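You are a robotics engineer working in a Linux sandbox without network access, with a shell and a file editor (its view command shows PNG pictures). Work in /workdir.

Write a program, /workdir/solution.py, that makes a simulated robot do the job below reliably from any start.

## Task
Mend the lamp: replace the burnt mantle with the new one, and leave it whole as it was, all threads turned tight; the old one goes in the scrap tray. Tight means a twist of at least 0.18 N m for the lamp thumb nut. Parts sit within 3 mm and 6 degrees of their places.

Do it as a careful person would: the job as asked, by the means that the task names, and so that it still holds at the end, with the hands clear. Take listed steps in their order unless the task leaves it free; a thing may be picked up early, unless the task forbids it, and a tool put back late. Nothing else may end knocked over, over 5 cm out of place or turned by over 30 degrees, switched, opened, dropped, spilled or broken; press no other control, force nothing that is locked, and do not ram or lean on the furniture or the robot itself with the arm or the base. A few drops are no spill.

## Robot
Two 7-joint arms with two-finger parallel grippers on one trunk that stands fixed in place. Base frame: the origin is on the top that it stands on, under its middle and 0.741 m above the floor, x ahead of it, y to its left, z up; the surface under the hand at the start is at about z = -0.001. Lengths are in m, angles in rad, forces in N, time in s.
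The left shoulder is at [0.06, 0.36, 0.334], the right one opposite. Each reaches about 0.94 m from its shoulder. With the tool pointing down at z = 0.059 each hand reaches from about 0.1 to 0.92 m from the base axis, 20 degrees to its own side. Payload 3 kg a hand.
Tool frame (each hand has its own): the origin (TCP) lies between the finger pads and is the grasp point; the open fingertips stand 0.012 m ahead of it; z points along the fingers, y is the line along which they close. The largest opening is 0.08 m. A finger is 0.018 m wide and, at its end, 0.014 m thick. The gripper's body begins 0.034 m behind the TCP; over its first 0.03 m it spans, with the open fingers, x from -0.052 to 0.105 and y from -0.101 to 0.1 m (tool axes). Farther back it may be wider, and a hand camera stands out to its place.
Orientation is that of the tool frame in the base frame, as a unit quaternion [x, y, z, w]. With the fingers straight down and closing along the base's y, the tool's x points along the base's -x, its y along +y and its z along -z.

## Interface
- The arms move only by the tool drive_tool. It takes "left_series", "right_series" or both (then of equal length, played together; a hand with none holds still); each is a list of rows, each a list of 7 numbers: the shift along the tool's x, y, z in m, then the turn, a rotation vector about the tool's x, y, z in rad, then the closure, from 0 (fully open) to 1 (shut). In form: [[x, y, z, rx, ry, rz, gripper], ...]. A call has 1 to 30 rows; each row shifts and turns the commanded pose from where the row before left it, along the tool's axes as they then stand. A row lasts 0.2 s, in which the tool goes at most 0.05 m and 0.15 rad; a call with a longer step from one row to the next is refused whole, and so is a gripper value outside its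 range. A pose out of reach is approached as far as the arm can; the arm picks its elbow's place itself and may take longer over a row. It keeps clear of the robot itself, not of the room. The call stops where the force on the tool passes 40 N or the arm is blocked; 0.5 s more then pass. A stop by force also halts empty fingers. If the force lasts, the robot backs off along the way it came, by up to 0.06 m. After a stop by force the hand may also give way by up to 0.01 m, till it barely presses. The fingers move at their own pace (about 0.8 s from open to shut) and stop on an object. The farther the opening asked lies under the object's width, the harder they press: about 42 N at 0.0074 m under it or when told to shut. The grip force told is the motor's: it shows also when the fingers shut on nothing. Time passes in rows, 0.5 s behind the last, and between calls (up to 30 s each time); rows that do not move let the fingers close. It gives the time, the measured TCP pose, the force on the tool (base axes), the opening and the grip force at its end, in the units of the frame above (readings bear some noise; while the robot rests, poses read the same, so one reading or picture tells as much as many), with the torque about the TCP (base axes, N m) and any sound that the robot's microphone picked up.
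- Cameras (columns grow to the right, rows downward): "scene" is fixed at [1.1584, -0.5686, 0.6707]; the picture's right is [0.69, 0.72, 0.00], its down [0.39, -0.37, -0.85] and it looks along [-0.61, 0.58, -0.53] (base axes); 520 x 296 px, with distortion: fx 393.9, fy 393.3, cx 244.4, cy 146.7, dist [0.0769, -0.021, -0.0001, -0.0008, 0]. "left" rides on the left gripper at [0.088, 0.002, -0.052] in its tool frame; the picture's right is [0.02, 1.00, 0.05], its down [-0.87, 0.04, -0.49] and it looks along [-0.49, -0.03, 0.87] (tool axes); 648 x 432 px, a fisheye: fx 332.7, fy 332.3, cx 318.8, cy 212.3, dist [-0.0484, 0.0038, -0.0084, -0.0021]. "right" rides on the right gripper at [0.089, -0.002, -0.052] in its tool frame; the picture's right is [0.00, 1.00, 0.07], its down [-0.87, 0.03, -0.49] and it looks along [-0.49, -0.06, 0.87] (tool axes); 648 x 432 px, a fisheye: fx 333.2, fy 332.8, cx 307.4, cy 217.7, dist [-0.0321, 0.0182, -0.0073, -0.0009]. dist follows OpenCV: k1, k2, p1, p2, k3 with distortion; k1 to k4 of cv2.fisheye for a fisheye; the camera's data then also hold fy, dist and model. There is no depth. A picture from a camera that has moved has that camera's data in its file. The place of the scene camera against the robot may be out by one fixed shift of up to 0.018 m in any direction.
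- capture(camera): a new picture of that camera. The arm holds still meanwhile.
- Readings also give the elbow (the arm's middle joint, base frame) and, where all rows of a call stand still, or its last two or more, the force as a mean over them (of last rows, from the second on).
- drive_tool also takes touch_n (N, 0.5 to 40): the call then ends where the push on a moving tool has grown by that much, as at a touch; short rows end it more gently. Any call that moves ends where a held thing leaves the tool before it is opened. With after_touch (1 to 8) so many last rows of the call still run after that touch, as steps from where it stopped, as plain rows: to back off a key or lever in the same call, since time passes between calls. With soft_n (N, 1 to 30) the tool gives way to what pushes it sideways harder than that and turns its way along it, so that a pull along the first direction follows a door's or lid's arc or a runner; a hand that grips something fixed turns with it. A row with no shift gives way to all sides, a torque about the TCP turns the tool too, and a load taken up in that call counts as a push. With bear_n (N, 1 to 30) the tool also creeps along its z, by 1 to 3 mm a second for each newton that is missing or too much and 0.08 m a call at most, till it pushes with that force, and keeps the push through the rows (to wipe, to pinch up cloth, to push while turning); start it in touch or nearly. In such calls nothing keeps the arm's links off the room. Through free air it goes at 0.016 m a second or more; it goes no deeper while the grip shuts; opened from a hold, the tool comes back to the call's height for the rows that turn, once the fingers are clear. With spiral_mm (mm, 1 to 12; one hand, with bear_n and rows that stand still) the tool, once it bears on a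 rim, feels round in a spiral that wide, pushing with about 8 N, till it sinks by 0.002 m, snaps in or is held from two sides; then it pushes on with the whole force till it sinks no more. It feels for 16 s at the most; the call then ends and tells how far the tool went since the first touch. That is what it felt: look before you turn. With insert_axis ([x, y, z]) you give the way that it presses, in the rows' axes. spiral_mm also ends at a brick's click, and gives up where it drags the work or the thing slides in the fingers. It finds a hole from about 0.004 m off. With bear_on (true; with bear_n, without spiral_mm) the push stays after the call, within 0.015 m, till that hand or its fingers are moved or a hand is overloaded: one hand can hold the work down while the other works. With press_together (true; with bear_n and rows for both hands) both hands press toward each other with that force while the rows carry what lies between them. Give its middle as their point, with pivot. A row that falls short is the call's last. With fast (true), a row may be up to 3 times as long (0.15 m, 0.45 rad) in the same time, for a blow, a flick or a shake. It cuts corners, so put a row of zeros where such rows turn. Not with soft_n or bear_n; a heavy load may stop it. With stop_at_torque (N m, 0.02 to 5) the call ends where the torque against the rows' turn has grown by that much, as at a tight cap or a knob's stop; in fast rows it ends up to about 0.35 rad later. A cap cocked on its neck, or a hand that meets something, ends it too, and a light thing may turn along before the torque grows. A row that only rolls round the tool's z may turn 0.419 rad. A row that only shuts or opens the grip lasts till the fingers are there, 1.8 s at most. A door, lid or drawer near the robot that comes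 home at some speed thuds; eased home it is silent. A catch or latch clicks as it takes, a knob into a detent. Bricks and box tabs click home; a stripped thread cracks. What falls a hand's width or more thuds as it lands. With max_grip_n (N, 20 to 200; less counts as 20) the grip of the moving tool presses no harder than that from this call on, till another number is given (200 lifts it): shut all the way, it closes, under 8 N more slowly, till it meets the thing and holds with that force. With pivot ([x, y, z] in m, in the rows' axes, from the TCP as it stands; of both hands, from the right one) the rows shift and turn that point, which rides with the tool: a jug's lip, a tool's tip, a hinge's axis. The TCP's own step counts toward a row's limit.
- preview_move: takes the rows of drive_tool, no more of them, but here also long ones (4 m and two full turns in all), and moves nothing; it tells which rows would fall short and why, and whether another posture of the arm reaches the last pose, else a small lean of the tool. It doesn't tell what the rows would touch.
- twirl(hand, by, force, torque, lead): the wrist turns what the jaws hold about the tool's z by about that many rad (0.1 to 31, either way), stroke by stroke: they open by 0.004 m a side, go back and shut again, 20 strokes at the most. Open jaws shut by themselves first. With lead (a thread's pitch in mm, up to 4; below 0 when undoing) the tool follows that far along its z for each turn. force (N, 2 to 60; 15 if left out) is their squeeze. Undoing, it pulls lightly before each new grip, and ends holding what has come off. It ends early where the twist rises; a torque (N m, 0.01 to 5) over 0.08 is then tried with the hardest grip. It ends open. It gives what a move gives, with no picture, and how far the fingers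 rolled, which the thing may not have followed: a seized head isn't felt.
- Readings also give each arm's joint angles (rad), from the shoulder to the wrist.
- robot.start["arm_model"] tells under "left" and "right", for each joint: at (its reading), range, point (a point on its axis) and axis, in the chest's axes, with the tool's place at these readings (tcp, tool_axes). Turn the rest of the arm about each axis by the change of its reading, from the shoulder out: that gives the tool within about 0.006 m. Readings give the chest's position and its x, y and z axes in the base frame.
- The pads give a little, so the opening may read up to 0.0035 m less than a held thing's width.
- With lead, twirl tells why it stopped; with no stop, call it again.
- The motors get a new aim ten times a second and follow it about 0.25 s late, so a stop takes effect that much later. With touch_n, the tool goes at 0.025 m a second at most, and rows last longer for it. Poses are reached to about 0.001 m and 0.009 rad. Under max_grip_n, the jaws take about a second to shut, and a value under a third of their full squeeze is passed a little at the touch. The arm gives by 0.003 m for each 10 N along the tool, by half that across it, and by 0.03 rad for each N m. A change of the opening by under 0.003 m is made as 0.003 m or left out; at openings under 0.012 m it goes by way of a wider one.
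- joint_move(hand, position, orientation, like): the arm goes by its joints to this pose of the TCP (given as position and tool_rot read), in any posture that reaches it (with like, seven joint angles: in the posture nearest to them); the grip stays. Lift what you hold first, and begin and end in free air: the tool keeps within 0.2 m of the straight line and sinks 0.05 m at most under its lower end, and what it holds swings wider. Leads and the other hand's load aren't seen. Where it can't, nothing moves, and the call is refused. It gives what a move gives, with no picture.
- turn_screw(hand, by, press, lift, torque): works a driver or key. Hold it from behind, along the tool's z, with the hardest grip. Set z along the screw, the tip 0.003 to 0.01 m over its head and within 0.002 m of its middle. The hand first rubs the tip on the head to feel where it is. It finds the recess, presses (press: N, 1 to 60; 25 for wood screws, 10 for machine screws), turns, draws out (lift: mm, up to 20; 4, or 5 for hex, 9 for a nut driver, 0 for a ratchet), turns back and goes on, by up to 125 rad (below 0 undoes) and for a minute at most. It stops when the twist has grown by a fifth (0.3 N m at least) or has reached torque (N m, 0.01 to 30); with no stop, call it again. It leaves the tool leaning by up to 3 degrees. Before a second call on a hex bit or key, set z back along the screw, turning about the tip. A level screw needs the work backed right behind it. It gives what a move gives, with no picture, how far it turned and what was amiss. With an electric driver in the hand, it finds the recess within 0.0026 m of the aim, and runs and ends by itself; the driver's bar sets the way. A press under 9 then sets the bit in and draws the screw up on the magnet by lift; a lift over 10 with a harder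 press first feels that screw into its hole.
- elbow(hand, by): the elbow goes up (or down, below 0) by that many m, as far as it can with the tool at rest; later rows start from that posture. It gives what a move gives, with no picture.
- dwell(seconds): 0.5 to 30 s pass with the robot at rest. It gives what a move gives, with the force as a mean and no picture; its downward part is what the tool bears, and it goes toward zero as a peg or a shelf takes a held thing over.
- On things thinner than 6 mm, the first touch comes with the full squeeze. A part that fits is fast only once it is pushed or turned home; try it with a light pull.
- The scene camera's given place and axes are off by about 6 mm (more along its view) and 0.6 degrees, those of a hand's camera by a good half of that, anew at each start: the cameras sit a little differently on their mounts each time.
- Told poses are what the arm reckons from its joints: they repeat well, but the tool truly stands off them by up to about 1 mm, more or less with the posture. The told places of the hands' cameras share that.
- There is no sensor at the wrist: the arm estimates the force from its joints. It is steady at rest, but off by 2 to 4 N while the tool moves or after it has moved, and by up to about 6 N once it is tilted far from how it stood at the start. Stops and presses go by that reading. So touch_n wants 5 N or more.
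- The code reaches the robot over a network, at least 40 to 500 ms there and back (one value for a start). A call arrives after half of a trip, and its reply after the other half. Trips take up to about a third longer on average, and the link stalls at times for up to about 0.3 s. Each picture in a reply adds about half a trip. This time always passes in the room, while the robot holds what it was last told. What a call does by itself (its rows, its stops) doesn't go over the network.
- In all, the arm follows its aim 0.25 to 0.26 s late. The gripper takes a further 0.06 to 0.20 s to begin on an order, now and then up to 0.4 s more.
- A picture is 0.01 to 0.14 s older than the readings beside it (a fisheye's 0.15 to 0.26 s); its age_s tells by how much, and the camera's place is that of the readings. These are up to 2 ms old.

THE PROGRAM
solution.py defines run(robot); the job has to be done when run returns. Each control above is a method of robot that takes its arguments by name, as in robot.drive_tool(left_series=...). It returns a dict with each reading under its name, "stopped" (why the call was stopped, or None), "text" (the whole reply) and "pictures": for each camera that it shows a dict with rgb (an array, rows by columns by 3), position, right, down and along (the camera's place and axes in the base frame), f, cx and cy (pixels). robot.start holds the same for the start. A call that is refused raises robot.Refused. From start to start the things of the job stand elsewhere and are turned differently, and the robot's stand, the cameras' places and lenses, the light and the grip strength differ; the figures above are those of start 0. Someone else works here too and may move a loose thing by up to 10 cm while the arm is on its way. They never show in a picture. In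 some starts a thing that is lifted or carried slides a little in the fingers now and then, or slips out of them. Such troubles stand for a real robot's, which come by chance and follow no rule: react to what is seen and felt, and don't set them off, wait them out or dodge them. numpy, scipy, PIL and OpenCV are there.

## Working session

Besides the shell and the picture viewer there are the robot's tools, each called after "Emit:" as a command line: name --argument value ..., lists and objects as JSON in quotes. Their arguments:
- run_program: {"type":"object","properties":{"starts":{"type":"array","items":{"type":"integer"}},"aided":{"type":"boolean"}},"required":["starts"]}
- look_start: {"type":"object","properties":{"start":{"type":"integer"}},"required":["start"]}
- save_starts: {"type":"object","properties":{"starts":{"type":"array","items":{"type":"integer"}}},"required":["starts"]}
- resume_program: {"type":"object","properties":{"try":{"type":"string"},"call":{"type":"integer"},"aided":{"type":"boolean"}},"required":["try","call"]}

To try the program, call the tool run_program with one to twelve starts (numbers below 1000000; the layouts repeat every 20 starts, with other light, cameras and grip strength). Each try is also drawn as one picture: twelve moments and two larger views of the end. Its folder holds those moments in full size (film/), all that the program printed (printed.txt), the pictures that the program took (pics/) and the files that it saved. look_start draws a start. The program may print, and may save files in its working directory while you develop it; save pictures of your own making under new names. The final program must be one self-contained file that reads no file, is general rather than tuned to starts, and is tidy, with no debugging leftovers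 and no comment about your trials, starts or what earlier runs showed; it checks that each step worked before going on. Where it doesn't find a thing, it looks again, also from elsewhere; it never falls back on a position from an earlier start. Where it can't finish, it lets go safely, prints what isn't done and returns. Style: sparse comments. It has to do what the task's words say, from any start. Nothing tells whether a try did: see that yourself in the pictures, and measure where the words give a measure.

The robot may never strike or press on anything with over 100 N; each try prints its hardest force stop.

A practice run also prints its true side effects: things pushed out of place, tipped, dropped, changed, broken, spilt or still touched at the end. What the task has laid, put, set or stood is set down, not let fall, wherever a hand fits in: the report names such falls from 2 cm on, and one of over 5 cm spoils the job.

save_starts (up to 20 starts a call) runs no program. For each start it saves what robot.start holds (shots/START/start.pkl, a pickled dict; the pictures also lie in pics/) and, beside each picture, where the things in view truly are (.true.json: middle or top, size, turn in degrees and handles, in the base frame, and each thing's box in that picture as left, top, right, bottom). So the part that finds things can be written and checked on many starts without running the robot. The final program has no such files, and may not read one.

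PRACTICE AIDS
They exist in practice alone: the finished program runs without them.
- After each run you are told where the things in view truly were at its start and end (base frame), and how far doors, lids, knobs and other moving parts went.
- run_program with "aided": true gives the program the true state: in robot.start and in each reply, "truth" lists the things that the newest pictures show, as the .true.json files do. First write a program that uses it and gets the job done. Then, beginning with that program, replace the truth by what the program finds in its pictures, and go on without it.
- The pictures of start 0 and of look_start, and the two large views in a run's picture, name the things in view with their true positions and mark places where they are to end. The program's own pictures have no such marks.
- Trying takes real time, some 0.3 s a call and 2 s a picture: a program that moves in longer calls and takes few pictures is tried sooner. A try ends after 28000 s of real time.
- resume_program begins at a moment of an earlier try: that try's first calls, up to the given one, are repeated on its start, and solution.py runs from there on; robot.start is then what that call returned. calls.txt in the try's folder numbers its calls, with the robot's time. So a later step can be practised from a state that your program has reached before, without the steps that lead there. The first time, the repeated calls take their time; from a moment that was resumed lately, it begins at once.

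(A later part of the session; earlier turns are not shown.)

```bash
cd /workdir/dev && cat p2_arm.py p3_bench.py
```

```text
class Arm:
    """One arm, driven through absolute poses."""

    def __init__(self, robot, hand):
        self.robot, self.hand = robot, hand
        self.kin = Kinematics(robot.start, hand)
        self.closure = 0.0
        self.read(robot.start)

    def read(self, reply, expected=None):
        def get(name):
            return np.array(reply[f"{self.hand}_{name}"])

        self.joints, self.force, self.torque = get("joint angles"), get("wrist_force"), get("wrist_torque")
        self.width = float(get("width"))
        wound = self.kin.bearing(get("position")) - self.kin.mirror * self.joints[6]
        self.pose = Pose.of(get("position"), Rotation.from_quat(get("tool_rot")).as_matrix(), wound)
        # The aim is the commanded pose that rows start from; readings pull it back slowly.
        self.aim = self.pose
        if expected is not None and not reply["stopped"] and self.is_at(expected):
            self.aim = Pose.of(expected.p, expected.R, self.pose.yaw).toward(self.pose, 0.3)
        return reply["stopped"]

    def is_at(self, pose, within=0.003):
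        return norm(self.pose.p - pose.p) < within and norm(spin_of(self.pose.R.T @ pose.R)) < 10 * within

    def call(self, control, **arguments):
        return self.read(getattr(self.robot, control)(hand=self.hand, **arguments))

    def drive(self, poses, **options):
        """Go through the poses, one row each; gives the reason of a stop, if any."""
        rows = [[*(a.R.T @ (b.p - a.p)).tolist(), *spin_of(a.R.T @ b.R).tolist(), self.closure]
                for a, b in zip([self.aim, *poses], poses)]
        for i in range(0, len(rows), 30):
            reply = self.robot.drive_tool(**{f"{self.hand}_series": rows[i:i + 30]}, **options)
            stopped = self.read(reply, poses[i:i + 30][-1])
            if stopped:
                return stopped
        return None

    def move(self, *goals, step=0.04, turn=0.14, **options):
        legs = [a.line_to(b, step, turn) for a, b in zip([self.aim, *goals], goals)]
        return self.drive(list(itertools.chain(*legs)), **options)

    def settle(self, goal, within=0.0003):
        for _ in range(3):
            if norm((goal.p - self.pose.p)[:2]) < within and self.is_at(goal, 0.001):
                return None
            self.aim = self.aim.toward(self.pose, 0.4)
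            stopped = self.move(goal, step=0.02)
            if stopped:
                return stopped
        return None

    def roll(self, angle, pace, advance=0.0, **options):
        """Turn about the tool's own axis, clockwise seen from above."""
        n = int(abs(angle) / pace) + 1
        start = self.aim
        return self.drive([Pose.of(start.p + t * advance * start.R[:, 2], start.R @ spin(t * angle * UP),
                                   start.yaw - t * angle) for t in np.arange(1, n + 1) / n], **options)

    def open(self, width=OPENING):
        closure = float(np.clip(1 - width / OPENING, 0, 1))
        if closure != self.closure or abs(self.width - width) > 0.003:
            self.closure = closure
            self.drive([self.aim])

    def shut(self, squeeze=20):
        self.closure = 1.0
        self.drive([self.aim], max_grip_n=squeeze)

    def body(self):
        middles, radii = self.kin.body(self.joints[None], self.width)
        points, axes = (found[0] for found in self.kin.forward(self.joints[None])[:2])
        upper_arm = [points[1] + 0.065 * axes[1], points[1] - 0.065 * axes[1], (points[1] + points[3]) / 2]
        return Balls(np.vstack([middles[0], upper_arm]), np.append(radii, [0.07] * 3))

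    def yaws(self, point, step=0.15):
        """The yaws that the wrist can be wound to over a point."""
        return self.kin.bearing(point) - self.kin.mirror * np.arange(self.kin.low[6], self.kin.high[6], step)

    def swing(self, pose, posture):
        try:
            return self.call("joint_move", position=pose.p.tolist(), like=posture.tolist(),
                             orientation=Rotation.from_matrix(pose.R).as_quat().tolist())
        except self.robot.Refused:
            return self.move(pose)

    def route(self, goal, obstacles, load=None):
        """Poses and postures along the cheapest way to the goal, and the least clearance on it."""
        start = self.pose
        poses = [start, goal] + [end.raised(h) for end in (start, goal) for h in (0.05, 0.12, 0.2, 0.3)]
        for t, turn, z, out in itertools.product((0, 0.5, 1), (0, 0.5, 1), (0.3, 0.43), (-0.12, 0, 0.12)):
            p, turned = start.toward(goal, t).p, start.toward(goal, turn)
            poses.append(Pose(at_height(p, z) + out * heading(self.kin.bearing(p)), turned.yaw, turned.lean))
        q, effort = self.kin.postures(poses)
        q[0] = self.joints
        gaps = clearance(*self.kin.body(q, self.width, load), obstacles)
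        costs = 0.25 + 0.25 * np.abs(q[:, None] - q).max(-1) + crowding(gaps) + 0.5 * effort
        checked = {}
        while True:
            before, path = dijkstra(costs, indices=0, return_predecessors=True)[1], [1]
            while path[0]:
                path.insert(0, before[path[0]])
            legs = list(zip(path, path[1:]))
            if all(leg in checked for leg in legs):
                return [(poses[j], q[j]) for _, j in legs], min(checked[leg] for leg in legs) - min(gaps[0], 0)
            for i, j in set(legs) - set(checked):
                along = np.linspace(q[i], q[j], 4 + int(np.abs(q[i] - q[j]).max() / 0.06))
                gap = clearance(*self.kin.body(along, self.width, load), obstacles)
                tcp = self.kin.forward(along)[2]
                strays = norm(tcp - np.linspace(tcp[0], tcp[-1], len(tcp))).max() > 0.16 \
                    or tcp[:, 2].min() < tcp[[0, -1], 2].min() - 0.035
                costs[i, j] += 1e3 * strays + crowding(gap.min()) - crowding(gaps[[i, j]].min()) \
                    + 0.03 * crowding(gap).sum()
                checked[i, j] = gap.min()


def crowding(gap):
    return ((0.05 - gap).clip(0) / 0.02) ** 2 + ((0.015 - gap).clip(0) / 0.004) ** 2 \
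        + 3 * (0.1 - gap).clip(0)


Choice = namedtuple("Choice", "pose cost sweep")


class Options:
    """Poses to choose from, each reached from `lift` straight above."""

    def __init__(self, arm, poses, lift, opening, ground):
        self.poses = poses
        kin = arm.kin
        q, self.effort = kin.postures(poses)
        detour = 0.05 * np.abs(q - arm.joints).max(1)
        p, R = np.array([pose.p for pose in poses]), np.array([pose.R for pose in poses])
        bodies = []
        for height in np.linspace(0, lift, 1 + int(np.ceil(lift / 0.035))):
            q, miss = kin.approach(q, p + height * UP, R)
            self.effort = np.maximum(self.effort, kin.strain(q) + miss / 0.0005)
            middles, self.radii = kin.body(q, opening)
            bodies.append(middles)
        self.middles = np.stack(bodies, 1)
        over_ground = clearance(bodies[0][:, kin.FINGERS:], self.radii[kin.FINGERS:], ground)
        self.effort += detour + ((0.012 - over_ground).clip(0) / 0.003) ** 2

    def gaps(self, obstacles):
        return clearance(self.middles, self.radii, obstacles).min(1)

    def costs(self, obstacles):
        return self.effort + crowding(self.gaps(obstacles))

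    def best(self, obstacles):
        costs = self.costs(obstacles)
        i = np.argmin(costs)
        sweep = Balls(self.middles[i].reshape(-1, 3), np.tile(self.radii, self.middles.shape[1]))
        return Choice(self.poses[i], costs[i], sweep)

# ---------------------------------------------------------------- the lamp and the bench

# Proportions at scale 1. A part is gripped `depth` under its top, where it is `width` wide,
# with the tool leaning by `lean`; `seat` is the height of its foot on the lamp.
Part = namedtuple("Part", "name height radius width depth lean seat")
NUT = Part("thumb nut", 0.014, 0.013, 0.0255, 0.0025, 0.0, 0.1728)
HOOD = Part("hood", 0.0317, 0.04, 0.0365, 0.005, 0.0, 0.1412)
GLOBE = Part("globe", 0.0688, 0.028, 0.0557, 0.009, SLANT, 0.0781)
BURNT = Part("burnt mantle", 0.041, 0.0126, 0.0245, 0.012, SLANT, 0.093)
FRESH = BURNT._replace(name="new mantle")
ROD_TOP = 0.1836
PITCH = 0.00114
TRAY = np.array([0.062, 0.049, 0.0135])


class Place(namedtuple("Place", "foot axis", defaults=[UP])):
    """Where a round thing is."""

    def seen_from(self, pose):
        return Place((self.foot - pose.p) @ pose.R, self.axis @ pose.R)

    def carried_by(self, pose):
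        return Place(pose.p + pose.R @ self.foot, pose.R @ self.axis)


def between(a, b):
    """The shortest turn from one direction to another."""
    return unit(np.cross(a, b)) * np.arctan2(norm(np.cross(a, b)), a @ b)


def upright_pose(grip, foot, yaw):
    """The pose that stands a thing, held at `grip` in the tool frame, on `foot`."""
    pose = Pose(foot, yaw, between(grip.axis, -UP))
    return pose.shifted(-pose.R @ grip.foot)


class Bench:
    """What is known about the things on the table."""

    def __init__(self):
        self.scale = 1.07
        self.table = self.lamp = self.tray = self.leaflet = None
        # Fitted parts with how far they are from their seats, loose ones with their places.
        self.fitted = {part: np.zeros(3) for part in (BURNT, GLOBE, HOOD, NUT)}
        self.loose = {}

    def on_table(self, point):
        return at_height(point, self.lamp[2])

    def seat(self, part):
        return self.lamp + self.scale * part.seat * UP + self.fitted.get(part, 0)

    def grip_of(self, part, lean=None):
        lean = part.lean if lean is None else lean
        axis = np.array([np.sin(lean), 0, -np.cos(lean)])
        return Place(0.003 * UP - self.scale * (part.height - part.depth) * axis, axis)

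    def opening(self, part):
        return min(OPENING, self.scale * part.width + 0.02)

    def bulk(self, part, place):
        height, radius = self.scale * part.height, self.scale * part.radius
        ball = min(radius, height / 2)
        round_about = heading(np.arange(6) * np.pi / 3) @ spin(between(UP, place.axis)).T
        middles = [place.foot + h * place.axis + (radius - ball) * round_about for h in (ball, height - ball)]
        return Balls(np.vstack(middles), np.full(12, 1.15 * ball))

    def lamp_bulk(self, foot=None):
        foot = self.lamp if foot is None else foot
        tiers = [(0.066, 0.06), (0.042, 0.087), (0.004, ROD_TOP)] \
            + [(part.radius, part.seat + part.height) for part in self.fitted]
        return [Post(foot, self.scale * r, foot[2] + self.scale * z) for r, z in tiers]

    def fixtures(self):
        mast = spin([0, -0.22, 0])
        found = [*self.leaflet, Post((0, 0), 0.05, 0.11),
                 Block(0.1 * UP + 0.4 * mast[:, 2], mast, np.array([0.018, 0.018, 0.4]))]
        for y in (-0.36, 0.36):
            found += [Post((0.06, y), 0.06, 0.4), Post((0.05, y), 0.08, 0.06), Post((-0.01, y), 0.09, 0.06),
                      Block(np.array([0.04, y, -0.02]), np.eye(3), np.array([0.12, 0.1, 0.02]))]
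        return found

    def ground(self):
        return [Post((0, 0), 9.0, self.lamp[2]), self.tray]

    def obstacles(self, *but):
        return self.fixtures() + ([] if "lamp" in but else self.lamp_bulk()) \
            + ([] if "tray" in but else [self.tray]) \
            + [self.bulk(part, place) for part, place in self.loose.items() if part not in but]


def leaflet_blocks(front, yaw, width):
    """The leaning board and its base, from the middle of its front edge."""
    along, back = heading(yaw), heading(yaw + np.pi / 2)
    slope = 0.866 * UP + 0.5 * back
    return [Block(front + 0.365 * width * slope, np.array([along, slope, np.cross(along, slope)]).T,
                  np.array([width / 2, 0.365 * width, 0.003])),
            Block(front + 0.229 * width * back, spin(yaw * UP), np.array([width / 2, 0.229 * width, 0.004]))]
```

```bash
cd /workdir/dev && cat p4_view.py p5_fit.py
```

```text
# ---------------------------------------------------------------- pictures

# Tints that edges are told by are directions in (lightness, blueness).
ANY, PALE, DARK, BLUE, BRASS = (0, 0), (1, 0), (-1, 0), (0, 1), (0, -1)
RED, PAPER = "red", "paper"


class View:
    """A picture with its camera."""

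    def __init__(self, picture, arm=None):
        self.rgb = np.float32(picture["rgb"])
        self.hand, self.tool, self.opening = (arm.hand, arm.pose, arm.width) if arm else (None,) * 3
        self.focal = np.array([picture["f"], picture.get("fy", picture["f"])])
        self.centre = np.array([picture["cx"], picture["cy"]]) - 0.5
        self.fisheye = picture.get("model") == "fisheye"
        self.bend = [*list(picture.get("dist", []))[:4 if self.fisheye else 2][::-1], 1]
        axes = np.array([picture["right"], picture["down"], picture["along"]]).T
        self.told = np.array(picture["position"]), spin(spin_of(axes))
        self.p, self.R = self.told

    def correct(self, mount):
        """Apply a shift and a turn of the camera on its bracket."""
        self.p = self.told[0] + self.tool.R @ mount[:3]
        self.R = self.told[1] @ spin(mount[3:])

    def project(self, points):
        local = (points - self.p) @ self.R
        off = norm(local[..., :2]) + 1e-12
        angle = np.arctan2(off, local[..., 2])
        spread = angle.clip(max=1.3) if self.fisheye else np.tan(angle.clip(max=0.9))
        return local[..., :2] * (spread * np.polyval(self.bend, spread ** 2) / off)[..., None] * self.focal \
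            + self.centre

    def rays(self, pixels):
        flat = (np.asarray(pixels) - self.centre) / self.focal
        spreads = np.linspace(0, 1.3, 200)
        spread = np.interp(norm(flat), spreads * np.polyval(self.bend, spreads ** 2), spreads)
        angle = np.asarray(spread if self.fisheye else np.arctan(spread))[..., None]
        return np.concatenate([unit(flat) * np.sin(angle), np.cos(angle)], -1) @ self.R.T

    def shows(self, points):
        """Whether points fall in the picture and are not behind the fingers."""
        pixels = self.project(points)
        inside = ((pixels > 2) & (pixels < np.array(self.rgb.shape[1::-1]) - 3)).all(-1)
        if self.tool is None:
            return inside
        inside &= norm(pixels - self.centre) < 0.51 * self.rgb.shape[1]
        eye, ray = (self.p - self.tool.p) @ self.tool.R, (points - self.p) @ self.tool.R + 1e-12
        for side in (-1, 1):
            for box in (((-0.011, -0.001, -0.02), (0.011, 0.017, 0.014)),
                        ((-0.012, 0.0, -0.06), (0.012, 0.034, -0.01)),
                        ((-0.03, -0.05, -0.06), (0.03, 0.1, -0.033))):
                corners = (np.array(box) + [0, self.opening / 2, 0]) * [1, side, 1]
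                a, b = (corners[0] - eye) / ray, (corners[1] - eye) / ray
                enter, leave = np.minimum(a, b).max(-1), np.maximum(a, b).min(-1)
                inside &= (enter > leave) | (enter > 1) | (leave < 0)
        return inside

    def sample(self, image, pixels):
        flat = np.float32(pixels).reshape(-1, 2)
        padded = np.pad(flat, ((0, 1024 - len(flat) % 1024), (0, 0))).reshape(-1, 1024, 2)
        values = cv2.remap(image, padded, None, cv2.INTER_LINEAR, borderMode=cv2.BORDER_REPLICATE)
        return values.reshape(-1, *image.shape[2:])[:len(flat)].reshape(pixels.shape[:-1] + image.shape[2:])

    def at(self, image, points):
        return self.sample(image, self.project(points))

    @cached_property
    def colours(self):
        """How blue, red, pale and so on each pixel is; unknown behind the fingers."""
        pixels = np.moveaxis(np.indices(self.rgb.shape[:2])[::-1, ::2, ::2], 0, -1)
        shown = cv2.resize(np.uint8(self.shows(self.p + self.rays(pixels))), self.rgb.shape[1::-1])
        r, g, b = np.where(shown, np.moveaxis(np.log(blur(self.rgb, 0.8) + 8), -1, 0), np.nan)
        return {BLUE: (b - r).clip(0.15, 0.55) / 0.25, RED: (r - g).clip(0.35, 0.7) / 0.25, BRASS: (g - b) / 0.35,
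                PAPER: (b - np.nanpercentile(b, 55)).clip(0.1, 0.6) / 0.4, PALE: (2 * b - r) / 0.6, DARK: -r / 0.6}

    def pixel_size(self, point):
        return norm(point - self.p) / self.focal[0]

    @cached_property
    def slopes(self):
        """Relative gradients of lightness and of blue against yellow."""
        light, blue = blur(self.rgb.mean(-1), 0.9), blur(self.rgb[..., 2] - self.rgb[..., 0], 1.3) / 2
        level = blur(light, 10) + 15
        return np.dstack([np.gradient(image, axis=axis) / level for image in (light, blue) for axis in (1, 0)])

    def edges(self, pixels, normals, tints):
        """Strength and likeness of edges across which the tint falls off along the normal."""
        slopes = self.sample(self.slopes, pixels)
        across = slopes[..., 0::2] * normals[..., :1] + slopes[..., 1::2] * normals[..., 1:]
        power, total = (across ** 2).sum(-1), (slopes ** 2).sum(-1)
        power *= (across * tints).sum(-1) <= 0
        return np.sqrt(power), (2 * power - total).clip(0) / (total + 0.015 ** 2)


def blur(image, sigma):
    return cv2.GaussianBlur(np.float32(image), (0, 0), sigma)


def grid(*axes):
    return np.stack(np.meshgrid(*axes), -1).reshape(-1, len(axes))


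def ring_pairs(height, inside, outside, count=12):
    out = heading(np.arange(count) * 2 * np.pi / count)
    return np.stack([inside * out, outside * out]) + height * UP


def frame_pairs(half, bands, count):
    along = (np.arange(count) + 0.5) / count * 2 - 1
    border = np.vstack([grid(along, (-1, 1), [0]), grid((-1, 1), along, [0])])
    return np.stack([np.vstack([border * half + side * band * np.trunc(border) for band in bands])
                     for side in (-1, 1)])


def locate(views, colour, pairs, guesses, steps, count=1, face=UP):
    """The best (x, y, z, yaw, size) for a figure whose first points show more of a colour than its second."""

    def contrast(trials):
        if len(trials) > 2000:
            return np.concatenate([contrast(half) for half in np.array_split(trials, 2)])
        turns = spin(trials[:, 3:4] * UP).transpose(0, 2, 1)
        points = trials[:, None, :3] + pairs[:, None] @ (trials[:, 4, None, None] * turns)
        return sum(np.nan_to_num(np.tanh(np.subtract(*view.at(view.colours[colour], points)))).mean(1)
                   * ((unit(view.p - trials[:, :3]) * (face @ turns)).sum(1) > 0.15) for view in views)

    scores, found = contrast(guesses), []
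    moves = grid(*[(-step, 0, step) if step else [0] for step in steps])
    for _ in range(count):
        best = guesses[np.argmax(scores)]
        scores[norm((guesses - best)[:, :2]) < 0.025] = -1
        for pace in (0.6, 0.6, 0.4, 0.4, 0.2, 0.2, 0.1, 0.1, 0.05, 0.05):
            best = best + pace * moves[np.argmax(contrast(best + pace * moves))]
        found.append((contrast(best[None])[0], best))
    return sorted(found, key=lambda candidate: -candidate[0])


class Table:
    """The table top: where two pictures from different places agree when laid on its plane."""

    CELL, CORNER = 0.003, np.array([-0.1, -0.7])

    def __init__(self, pairs, level):
        cells = np.moveaxis(np.indices((400, 467)), 0, -1) * self.CELL + self.CORNER
        points = np.dstack([cells, np.full(cells.shape[:2], level)])
        found = np.zeros(cells.shape[:2], bool)
        for pair in pairs:
            flat = [np.log(view.at(blur(view.rgb, 0.7), points).sum(-1) + 10) for view in pair]
            a, b = (np.tanh((blur(image, 1) - blur(image, 3)) / 0.02) for image in flat)
            agree = blur(a * b, 7) > 0.55 * (blur(a * a + b * b, 7) / 2 + 0.01)
            found |= agree & pair[0].shows(points) & pair[1].shows(points)
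        self.depth = ndimage.distance_transform_edt(np.pad(ndimage.binary_fill_holes(found)[1:-1, 1:-1], 1))

    def inside(self, points):
        """How far the points lie inside the edge."""
        cells = (points[..., :2] - self.CORNER) / self.CELL
        return self.CELL * ndimage.map_coordinates(self.depth, np.moveaxis(cells, -1, 0), order=0) - 0.02

# ---------------------------------------------------------------- fitting round things

# A form is a profile of (height, radius) corners with its tint, and its sharp rims as
# (height, radius, tint inside), all in mm.
Form = namedtuple("Form", "profile tint rims")
SOCK = [(0, 10.3), (7, 10.3), (12, 12), (20, 12.5), (29, 12), (34, 10.3), (41, 10.3)]
TANK = Form([(0, 54), (30, 53), (45, 45), (56, 20), (72, 15), (73, 33.5), (78, 33.5)], None,
            [(86.2, 33.65, PALE), (85.1, 30.4, DARK)])
ROD = Form([(93, 3.4), (183.2, 3.4)], BRASS, [(183.2, 3.4, BRASS)])
FORMS = {
    NUT: Form([(0, 8), (3.9, 8), (3.9, 13), (14, 13)], BRASS,
              [(14, 13, ANY), (14, 3.85, DARK), (3.9, 13, BRASS)]),
    HOOD: Form([(1.7, 40), (15.8, 18.55), (31.75, 18.55)], BLUE,
               [(1.7, 40.05, BLUE), (31.75, 18.55, ANY), (31.75, 4.2, DARK)]),
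    GLOBE: Form([(0, 0), (68.8, 0)], None,
                [(68.5, 27.55, PALE), (67.7, 25.3, DARK), (2.2, 27.55, PALE), (1.4, 25.35, DARK)]),
    FRESH: Form(SOCK, PALE, [(41, 10.3, PALE), (39.9, 4.25, DARK), (0, 10.3, PALE)]),
    BURNT: Form(SOCK, DARK, [(41, 10.3, ANY), (39.9, 4.25, DARK), (0, 10.3, DARK)]),
}


class Solid:
    """A form somewhere in the room."""

    def __init__(self, form, place, scale):
        self.form, self.foot = form, place.foot
        self.axes = 0.001 * scale * spin(between(UP, place.axis + [1e-9, 0, 0]))

    def world(self, points):
        return self.foot + points @ self.axes.T

    def local(self, points):
        return (points - self.foot) @ np.linalg.inv(self.axes).T

    def hides(self, eye, points):
        heights, radii = np.array(self.form.profile, float).T
        start = self.local(points)
        ray = unit(self.local(eye) - start)
        size = np.hypot(radii.max(), heights[-1] / 2)
        nearest = ((heights[-1] / 2 * UP - start) * ray).sum(-1, keepdims=True)
        along = start[:, None] + (nearest + np.arange(-size, size, 1.5)).clip(1.5)[..., None] * ray[:, None]
        return (norm(along[..., :2]) < np.interp(along[..., 2] + 0.2, heights, radii, 0, 0) - 0.3).any(1)

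    def contour(self, eye):
        """Points of the rims and of the silhouette, with their tangents and tints."""
        found = []
        for height, radius, tint in self.form.rims:
            out = heading(np.linspace(0, 2 * np.pi, int(24 + 1.5 * radius), endpoint=False))
            found += [(radius * o + height * UP, (-o[1], o[0], 0), tint) for o in out]
        eye = self.local(eye)
        for (h0, r0), (h1, r1) in zip(self.form.profile, self.form.profile[1:]) if self.form.tint else ():
            slope = (r1 - r0) / (h1 - h0 + 1e-9)
            facing = (r0 + slope * (eye[2] - h0)) / norm(eye[:2])
            for side in (-1, 1) if abs(facing) < 0.7 else ():
                out = heading(np.arctan2(eye[1], eye[0]) + side * np.arccos(facing))
                found += [((r0 + slope * (h - h0)) * out + h * UP, slope * out + UP, self.form.tint)
                          for h in np.arange(h0 + 0.75, h1, 1.5)]
        return [np.array(column, float) for column in zip(*found)]

    def core(self, points):
        return points * UP


class Outline:
    """The part of a solid's contour that a view shows."""

    def __init__(self, view, solid, hiders=()):
        points, tangents, tints = solid.contour(view.p)
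        seen = view.shows(solid.world(points))
        for hider in {solid, *hiders}:
            seen &= ~hider.hides(view.p, solid.world(points))
        self.view, self.points, self.tints = view, points[seen], tints[seen]
        self.pixels = self.project(solid)
        normals = unit(view.project(solid.world(self.points + 0.1 * tangents[seen])) - self.pixels) @ [[0, 1], [-1, 0]]
        outward = self.pixels - view.project(solid.world(solid.core(self.points)))
        self.normals = normals * np.sign((normals * outward).sum(-1, keepdims=True))
        self.weights = None

    def project(self, solid, shifts=0.0):
        return self.view.project(solid.world(self.points) + shifts)

    def likeness(self, solid, shifts=0.0):
        return self.view.edges(self.project(solid, shifts), self.normals, self.tints)[1]

    def snap(self, reach):
        """Move each point to the clearest edge within reach."""
        steps = np.arange(-reach - 1, reach + 1.01, 0.25)
        strength, likeness = self.view.edges(self.pixels + steps[:, None, None] * self.normals, self.normals, self.tints)
        strength = ndimage.gaussian_filter1d(strength, 2, axis=0, mode="nearest")
        peaks = (strength[4:-4] > strength[3:-5]) & (strength[4:-4] >= strength[5:-3])
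        merit = peaks * (likeness * np.sqrt(strength) * np.exp(-0.5 * (steps[:, None] / reach) ** 2))[4:-4]
        best = 4 + merit.argmax(0)
        self.pixels = self.pixels + steps[best, None] * self.normals
        self.weights = likeness[best, np.arange(len(best))] * merit.any(0)
        return self

    def misfit(self, solid):
        return ((self.project(solid) - self.pixels) * self.normals).sum(-1)


def adjust(misfit, weights, x, spread, tolerances):
    """Robust least squares for parameters that are expected within their spread of zero."""
    for tolerance in tolerances:
        r = misfit(x)
        J = np.array([(misfit(x + 1e-3 * step) - r) / 1e-3 for step in np.diag(spread)])
        w = weights / (1 + (r / tolerance) ** 2)
        x = x - spread * np.linalg.solve((J * w) @ J.T + np.eye(len(x)), J @ (w * r) + x / spread)
    return x


Fit = namedtuple("Fit", "x score outlines")


def fit(view, model, spread, x, hiders=()):
    """Fit the solids `model(x)` to a view's edges."""

    def misfit(trial):
        moved = model(trial)
        return np.concatenate([outline.misfit(moved[i]) for i, outline in outlines])

    for reach in (4, 2, 1.5):
        solids = model(x)
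        outlines = [(i, Outline(view, solid, [*solids, *hiders]).snap(reach)) for i, solid in enumerate(solids)]
        weights = np.concatenate([outline.weights for _, outline in outlines])
        x = adjust(misfit, weights, x, np.array(spread), (0.6 * reach, 0.4 * reach))
    return Fit(x, (weights * np.exp(-misfit(x) ** 2)).sum() / (len(weights) + 8), outlines)


def sweep(view, solids, directions, reach, hiders=(), count=1):
    """The shifts along two directions at which the solids best match a view's edges."""
    steps = np.arange(-reach, reach, 1.5 * view.pixel_size(solids[-1].foot))
    shifts = np.stack(np.meshgrid(steps, steps), -1) @ directions
    score = sum(Outline(view, solid, [*solids, *hiders]).likeness(solid, shifts[..., None, :]).sum(-1)
                for solid in solids)
    score *= score == ndimage.maximum_filter(score, 5)
    return shifts.reshape(-1, 3)[np.argsort(-score, axis=None)[:count]]
```

```bash
cd /workdir/dev && cat p6_eyes.py x_log.py x_quiet.py x_aided.py
```

```text
# ---------------------------------------------------------------- finding things

def lamp_solids(foot, scale, fitted):
    return [Solid(form, Place(foot), scale) for form in (TANK, ROD)] + [
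        Solid(FORMS[part], Place(foot + scale * part.seat * UP + off), scale) for part, off in fitted.items()]


def spots(middle, reach, step, yaws=(0,), size=1):
    around = np.arange(-reach, reach, step)
    return grid(middle[0] + around, middle[1] + around, [middle[2]], yaws, [size])


class Eyes:
    """Keeps the bench up to date from pictures."""

    MIDDLE = np.array([0.5, 0.0, -0.004])
    LEVEL = np.eye(3)[:2]
    TANK_PAIRS = ring_pairs(0.04, 0.044, 0.066)
    HOOD_PAIRS = ring_pairs(0.147, 0.031, 0.05)

    def __init__(self, robot, bench):
        self.robot, self.bench = robot, bench
        self.mounts = {"left": np.zeros(6), "right": np.zeros(6)}
        self.sightings = []
        self.calibration = np.zeros(23)

    def capture(self, arm):
        time.sleep(0.3)
        view = View(self.robot.capture(camera=arm.hand)["pictures"][arm.hand], arm)
        view.correct(self.mounts[arm.hand])
        return view

    def solid(self, part, place):
        return Solid(FORMS[part], place, self.bench.scale)

    def lamp_solids(self):
        return lamp_solids(self.bench.lamp, self.bench.scale, self.bench.fitted)

    # -- first sight

    def spot_lamp(self, views):
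        pairs = np.hstack([self.TANK_PAIRS, self.HOOD_PAIRS])
        score, found = locate(views, BLUE, pairs, spots(self.MIDDLE, 0.5, 0.015, size=1.07), (0.015, 0.015, 0, 0, 0.05), 3)[0]
        self.bench.lamp, self.bench.scale = found[:3], found[4] + 0.02
        self.calibration[:4] = *(found[:3] - self.MIDDLE), found[4] - 1.05
        return score > 1.5

    def sight_lamp(self, view):
        """Keep the outlines of the untouched lamp for the calibration."""
        bench = self.bench

        def model(x):
            return lamp_solids(bench.lamp + x[:3], bench.scale + x[3],
                               {**bench.fitted, NUT: bench.fitted[NUT] + x[4] * UP})

        fits = []
        for grown in (-0.05, 0, 0.05):
            x = np.array([0, 0, -0.15 * grown, grown, 0])
            x[:3] += sweep(view, model(x), view.R.T[:2], 0.02)[0]
            fits.append(fit(view, model, (0.01, 0.01, 0.01, 0.03, 0.002), x))
        best = max(fits, key=lambda found: found.score)
        note("   sight %.2f" % best.score, 1e3 * best.x)  # DEV
        if best.score > 0.35:
            self.sightings += best.outlines
        return best.score > 0.35

    def calibrate(self):
        """Fit the lamp's place and size together with how the cameras sit on the hands."""
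        bench = self.bench

        def misfit(x):
            bench.lamp, bench.scale = self.MIDDLE + x[:3], 1.07 + x[3]
            bench.fitted = {**dict(zip((BURNT, GLOBE, HOOD), x[4:10].reshape(3, 2) @ self.LEVEL)), NUT: x[10] * UP}
            self.mounts = {"left": x[11:17], "right": x[17:]}
            for view in {outline.view for _, outline in self.sightings}:
                view.correct(self.mounts[view.hand])
            solids = self.lamp_solids()
            return np.concatenate([outline.misfit(solids[i]) for i, outline in self.sightings])

        spread = np.array([1, 1, 0.006, 0.08] + [0.0005] * 6 + [0.0015] + ([0.003] * 3 + [0.004] * 3) * 2)
        weights = 0.15 * np.concatenate([outline.weights for _, outline in self.sightings])
        self.calibration = adjust(misfit, weights, self.calibration, spread, (50, 10, 3, 1, 0.6, 0.6))
        misfit(self.calibration)

    def spot_leaflet(self, views):
        lean = spin([np.pi / 3, 0, 0])
        guesses = spots(self.bench.on_table(self.MIDDLE), 0.55, 0.04, np.arange(24) * np.pi / 12, 0.425)
        guesses = guesses[((guesses[:, :3] - self.bench.lamp) * heading(guesses[:, 3] + np.pi / 2)).sum(1) > 0]
        for bands, count, steps, tries in (((0.015, 0.05, 0.12), 5, (0.04, 0.04, 0, 0.26, 0.03), 3),
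                                           ((0.005, 0.012, 0.025), 20, (0.012, 0.012, 0, 0.06, 0.012), 1)):
            pairs = (frame_pairs(np.array([0.5, 0.365, 0]), bands, count) + [0, 0.365, 0]) @ lean.T
            score, found = locate(views, PAPER, pairs, guesses, steps, tries, lean[:, 2])[0]
            guesses = found[None]
        self.bench.leaflet = leaflet_blocks(found[:3], *found[3:])
        return score > 0.8

    # -- later looks

    def tray(self, views):
        bench = self.bench
        middle, reach = (bench.tray.middle, 0.16) if bench.tray else (self.MIDDLE, 0.52)
        guesses = spots(bench.on_table(middle), reach, 0.02, np.arange(4) * np.pi / 4)
        score, found = locate(views, RED, frame_pairs(TRAY, (0.004, 0.01, 0.02), 4) + 1.6 * TRAY[2] * UP,
                              guesses, (0.02, 0.02, 0, 0.6, 0), 3)[0]
        note("   tray %.2f" % score, found)  # DEV
        if score > 0.2 * len(views):
            bench.tray = Block(found[:3] + TRAY[2] * UP, spin(found[3] * UP), TRAY)
        return score > 0.2 * len(views)

    def fit_lamp(self, view, foot, fitted, hiders):
        def model(x):
            return lamp_solids(foot + x[:3], self.bench.scale,
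                               {part: fitted[part] + more for part, more in zip(fitted, x[3:].reshape(-1, 3))})

        spread = [0.005, 0.005, 0.00002]
        for part in fitted:
            spread += [0.00003, 0.00003, 0.001] if part is NUT else [0.0002, 0.0002, 0.00003]
        x = np.zeros(len(spread))
        x[:3] = sweep(view, model(x), self.LEVEL, 0.009, hiders)[0]
        return fit(view, model, spread, x, hiders)

    def lamp(self, view, hiders=()):
        bench = self.bench
        foot = bench.lamp
        found = self.fit_lamp(view, foot, bench.fitted, hiders)
        note("   lamp %.2f" % found.score, sum(len(o.weights) for _, o in found.outlines), 1e3 * found.x[:2], 1e3 * found.x[-3:])  # DEV
        if found.score < 0.3:
            return False
        bench.lamp = bench.on_table(foot + found.x[:3])
        for part, more in zip(bench.fitted, found.x[3:].reshape(-1, 3)):
            bench.fitted[part] = bench.fitted[part] + more * (UP if part is NUT else 1 - UP)
        return True

    def fit_loose(self, view, part, place):
        def moved(x):
            return Place(place.foot + x[:2] @ self.LEVEL, spin(x[2] * UP) @ place.axis)

        hiders = self.lamp_solids()
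        shift = sweep(view, [self.solid(part, place)], self.LEVEL, 0.012, hiders)[0]
        found = fit(view, lambda x: [self.solid(part, moved(x))], (0.01, 0.01, 0.2), shift, hiders)
        return found.score, moved(found.x)

    def held(self, view, part, grip):
        def slid(x):
            turn = spin([x[3], x[4], 0])
            return Place(turn @ grip.foot + x[:3], turn @ grip.axis)

        def model(x):
            return [self.solid(part, slid(x).carried_by(view.tool))]

        x = np.zeros(5)
        x[:3] = sweep(view, model(x), view.tool.R.T[::2], 0.01)[0] @ view.tool.R
        found = fit(view, model, (0.003, 0.0005, 0.003, 0.002, 0.03), x)
        note("   held", part.name, "%.2f" % found.score, 1e3 * found.x[:3], np.degrees(found.x[3:]))  # DEV
        return slid(found.x) if found.score > 0.3 else grip

import pickle, copy, time
np.set_printoptions(precision=4, suppress=True, linewidth=200)
NOW = [0.0]
CALLS = [0]
def note(*a):
    print("%6.1f #%d" % (NOW[0], CALLS[0]), *a)
TRUE = {"thumb nut": "lamp thumb nut", "hood": "lamp hood", "globe": "lamp globe", "burnt mantle": "burnt mantle", "new mantle": "new mantle"}
def truth(r):
    t = r.get('truth') or []
    t = t['things'] if isinstance(t, dict) else t
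    return {x['name']: x for x in t}
class Spy:
    def __init__(s, robot):
        s._r = robot; s.start = robot.start; s.Refused = robot.Refused
    def __getattr__(s, name):
        f = getattr(s._r, name)
        def call(**k):
            r = f(**k); CALLS[0] += 1
            NOW[0] = r.get('t', NOW[0])
            if name != 'capture':
                extra = [l[:170] for l in r['text'].split('\n') if l and not l.startswith(('left', 'right', 'chest', 't:')) and 'changed by as much' not in l]
                if extra: note('      !', name, ' | '.join(extra))
            return r
        return call
_run = run
def run(robot):
    _run(Spy(robot))
    note('end, cpu %.0f' % time.process_time())

_note=note; LINES=[]
def note(*a):
    LINES.append('%6.1f #%d '%(NOW[0],CALLS[0])+' '.join(map(str,a))); open('notes.txt','w').write('\n'.join(LINES)+'\n')


class Eyes:
    def __init__(s, robot, bench):
        s.robot, s.bench, s.T, s.log = robot, bench, truth(robot.start), []
        pickle.dump(robot.start, open('start.pkl', 'wb'))
    def first_views(s, arms): return []
    def capture(s, arm, held, grip, tag):
        r = s.robot.capture(camera=arm.hand); T = truth(r); b = s.bench
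        for n, t in T.items():
            k = 'centre' if 'centre' in t else 'top'
            if n in s.T and norm(np.array(t[k]) - s.T[n][k]) > 0.004 and not (held and TRUE[held.name] == n) and n != getattr(s, 'lastheld', None):
                note('   MOVED', n, s.T[n][k], t[k], s.T[n]['yaw'], t['yaw'], t.get('tilt'))
        s.lastheld = held and TRUE[held.name]
        s.T.update(T)
        s.log.append(dict(n=CALLS[0], tag=tag, hand=arm.hand, p=arm.pose.p, R=arm.pose.R, yaw=arm.pose.yaw, width=arm.width, q=arm.joints, held=held and held.name,
                          grip=grip and tuple(grip), T=T, all=dict(s.T), fitted=[p.name for p in b.fitted], slack=b.slack, t=NOW[0]))
        pickle.dump(s.log, open('log.pkl', 'wb'))
        if 'nut' in tag or tag in ('tighten', 'done'):
            N, L = s.T['lamp thumb nut'], s.T['paraffin lamp']
            note('   ', tag, 'nut gap %.1f' % (1e3 * (N['foot_top_z'][0] - s.T['lamp hood']['foot_top_z'][1])), 'slack %.1f' % (1e3 * b.slack), 'rel yaw', (N['yaw'] - L['yaw']) % 360, 'lamp yaw', L['yaw'], L['centre'])
        return View(r['pictures'][arm.hand], arm.pose, arm.width)
    def survey(s, views):
        b, T = s.bench, s.T
        L = T['paraffin lamp']; b.scale = (T['lamp hood']['foot_top_z'][1] + L['foot_top_z'][1] + T['lamp globe']['foot_top_z'][1] - 3 * L['foot_top_z'][0]) / (0.1729 + ROD_TOP + 0.1469)
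        b.lamp = at_height(T['lamp hood']['centre'], L['foot_top_z'][0])
        s.off = spin(-np.radians(L['yaw']) * UP) @ (b.lamp - L['centre'])
        F = T['leaflet']; W = F['size'][0]; y = np.radians(F['yaw'])
        b.leaflet = leaflet_blocks(b.on_table(F['centre']) - 0.229 * W * heading(y + np.pi / 2), y, W)
        s.tray(None); s.part(None, FRESH)
        b.table = Table((views[0::2], views[1::2]), b.lamp[2])
        note('scale %.3f' % b.scale, b.lamp)
    def calibrate(s, views):
        s.bench.slack = max(0, s.T['lamp thumb nut']['foot_top_z'][0] - s.T['lamp hood']['foot_top_z'][1])
    def lamp(s, view):
        L = s.T['paraffin lamp']; s.bench.lamp = s.bench.on_table(L['centre'] + spin(np.radians(L['yaw']) * UP) @ s.off)
    def tray(s, view):
        t = s.T['scrap']; s.bench.tray = Block(s.bench.on_table(t['top']) + TRAY[2] * UP, spin(np.radians(t['yaw']) * UP), TRAY)
    def part(s, view, part):
        t = s.T[TRUE[part.name]]
        s.bench.loose[part] = Place(s.bench.on_table(t['centre']), UP if t['tilt'] < 10 else heading(0))
    def held(s, view, part, grip):
        pose = view.tool
        t = s.T[TRUE[part.name]]
        new = Place(np.array(t['centre']) - s.bench.scale * part.height / 2 * UP).seen_from(pose)
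        note('   held', part.name, 'off mm', 1e3 * (new.foot - grip.foot), 'tilt', t['tilt'], 'lean', pose.lean[1])
        return new if norm(new.axis - grip.axis) < 0.05 else grip
    def search(s, job, part):
        s.robot.dwell(seconds=2)
        for a in job.arms: s.capture(a, None, None, 'search')
        s.T.update(truth(s.robot.capture(camera='scene')))
        t = s.T[TRUE[part.name]]
        note('DROPPED', t)
        if norm((t['centre'] - s.bench.lamp)[:2]) < 0.01: s.bench.fitted.append(part)
        else: s.part(None, part)
```

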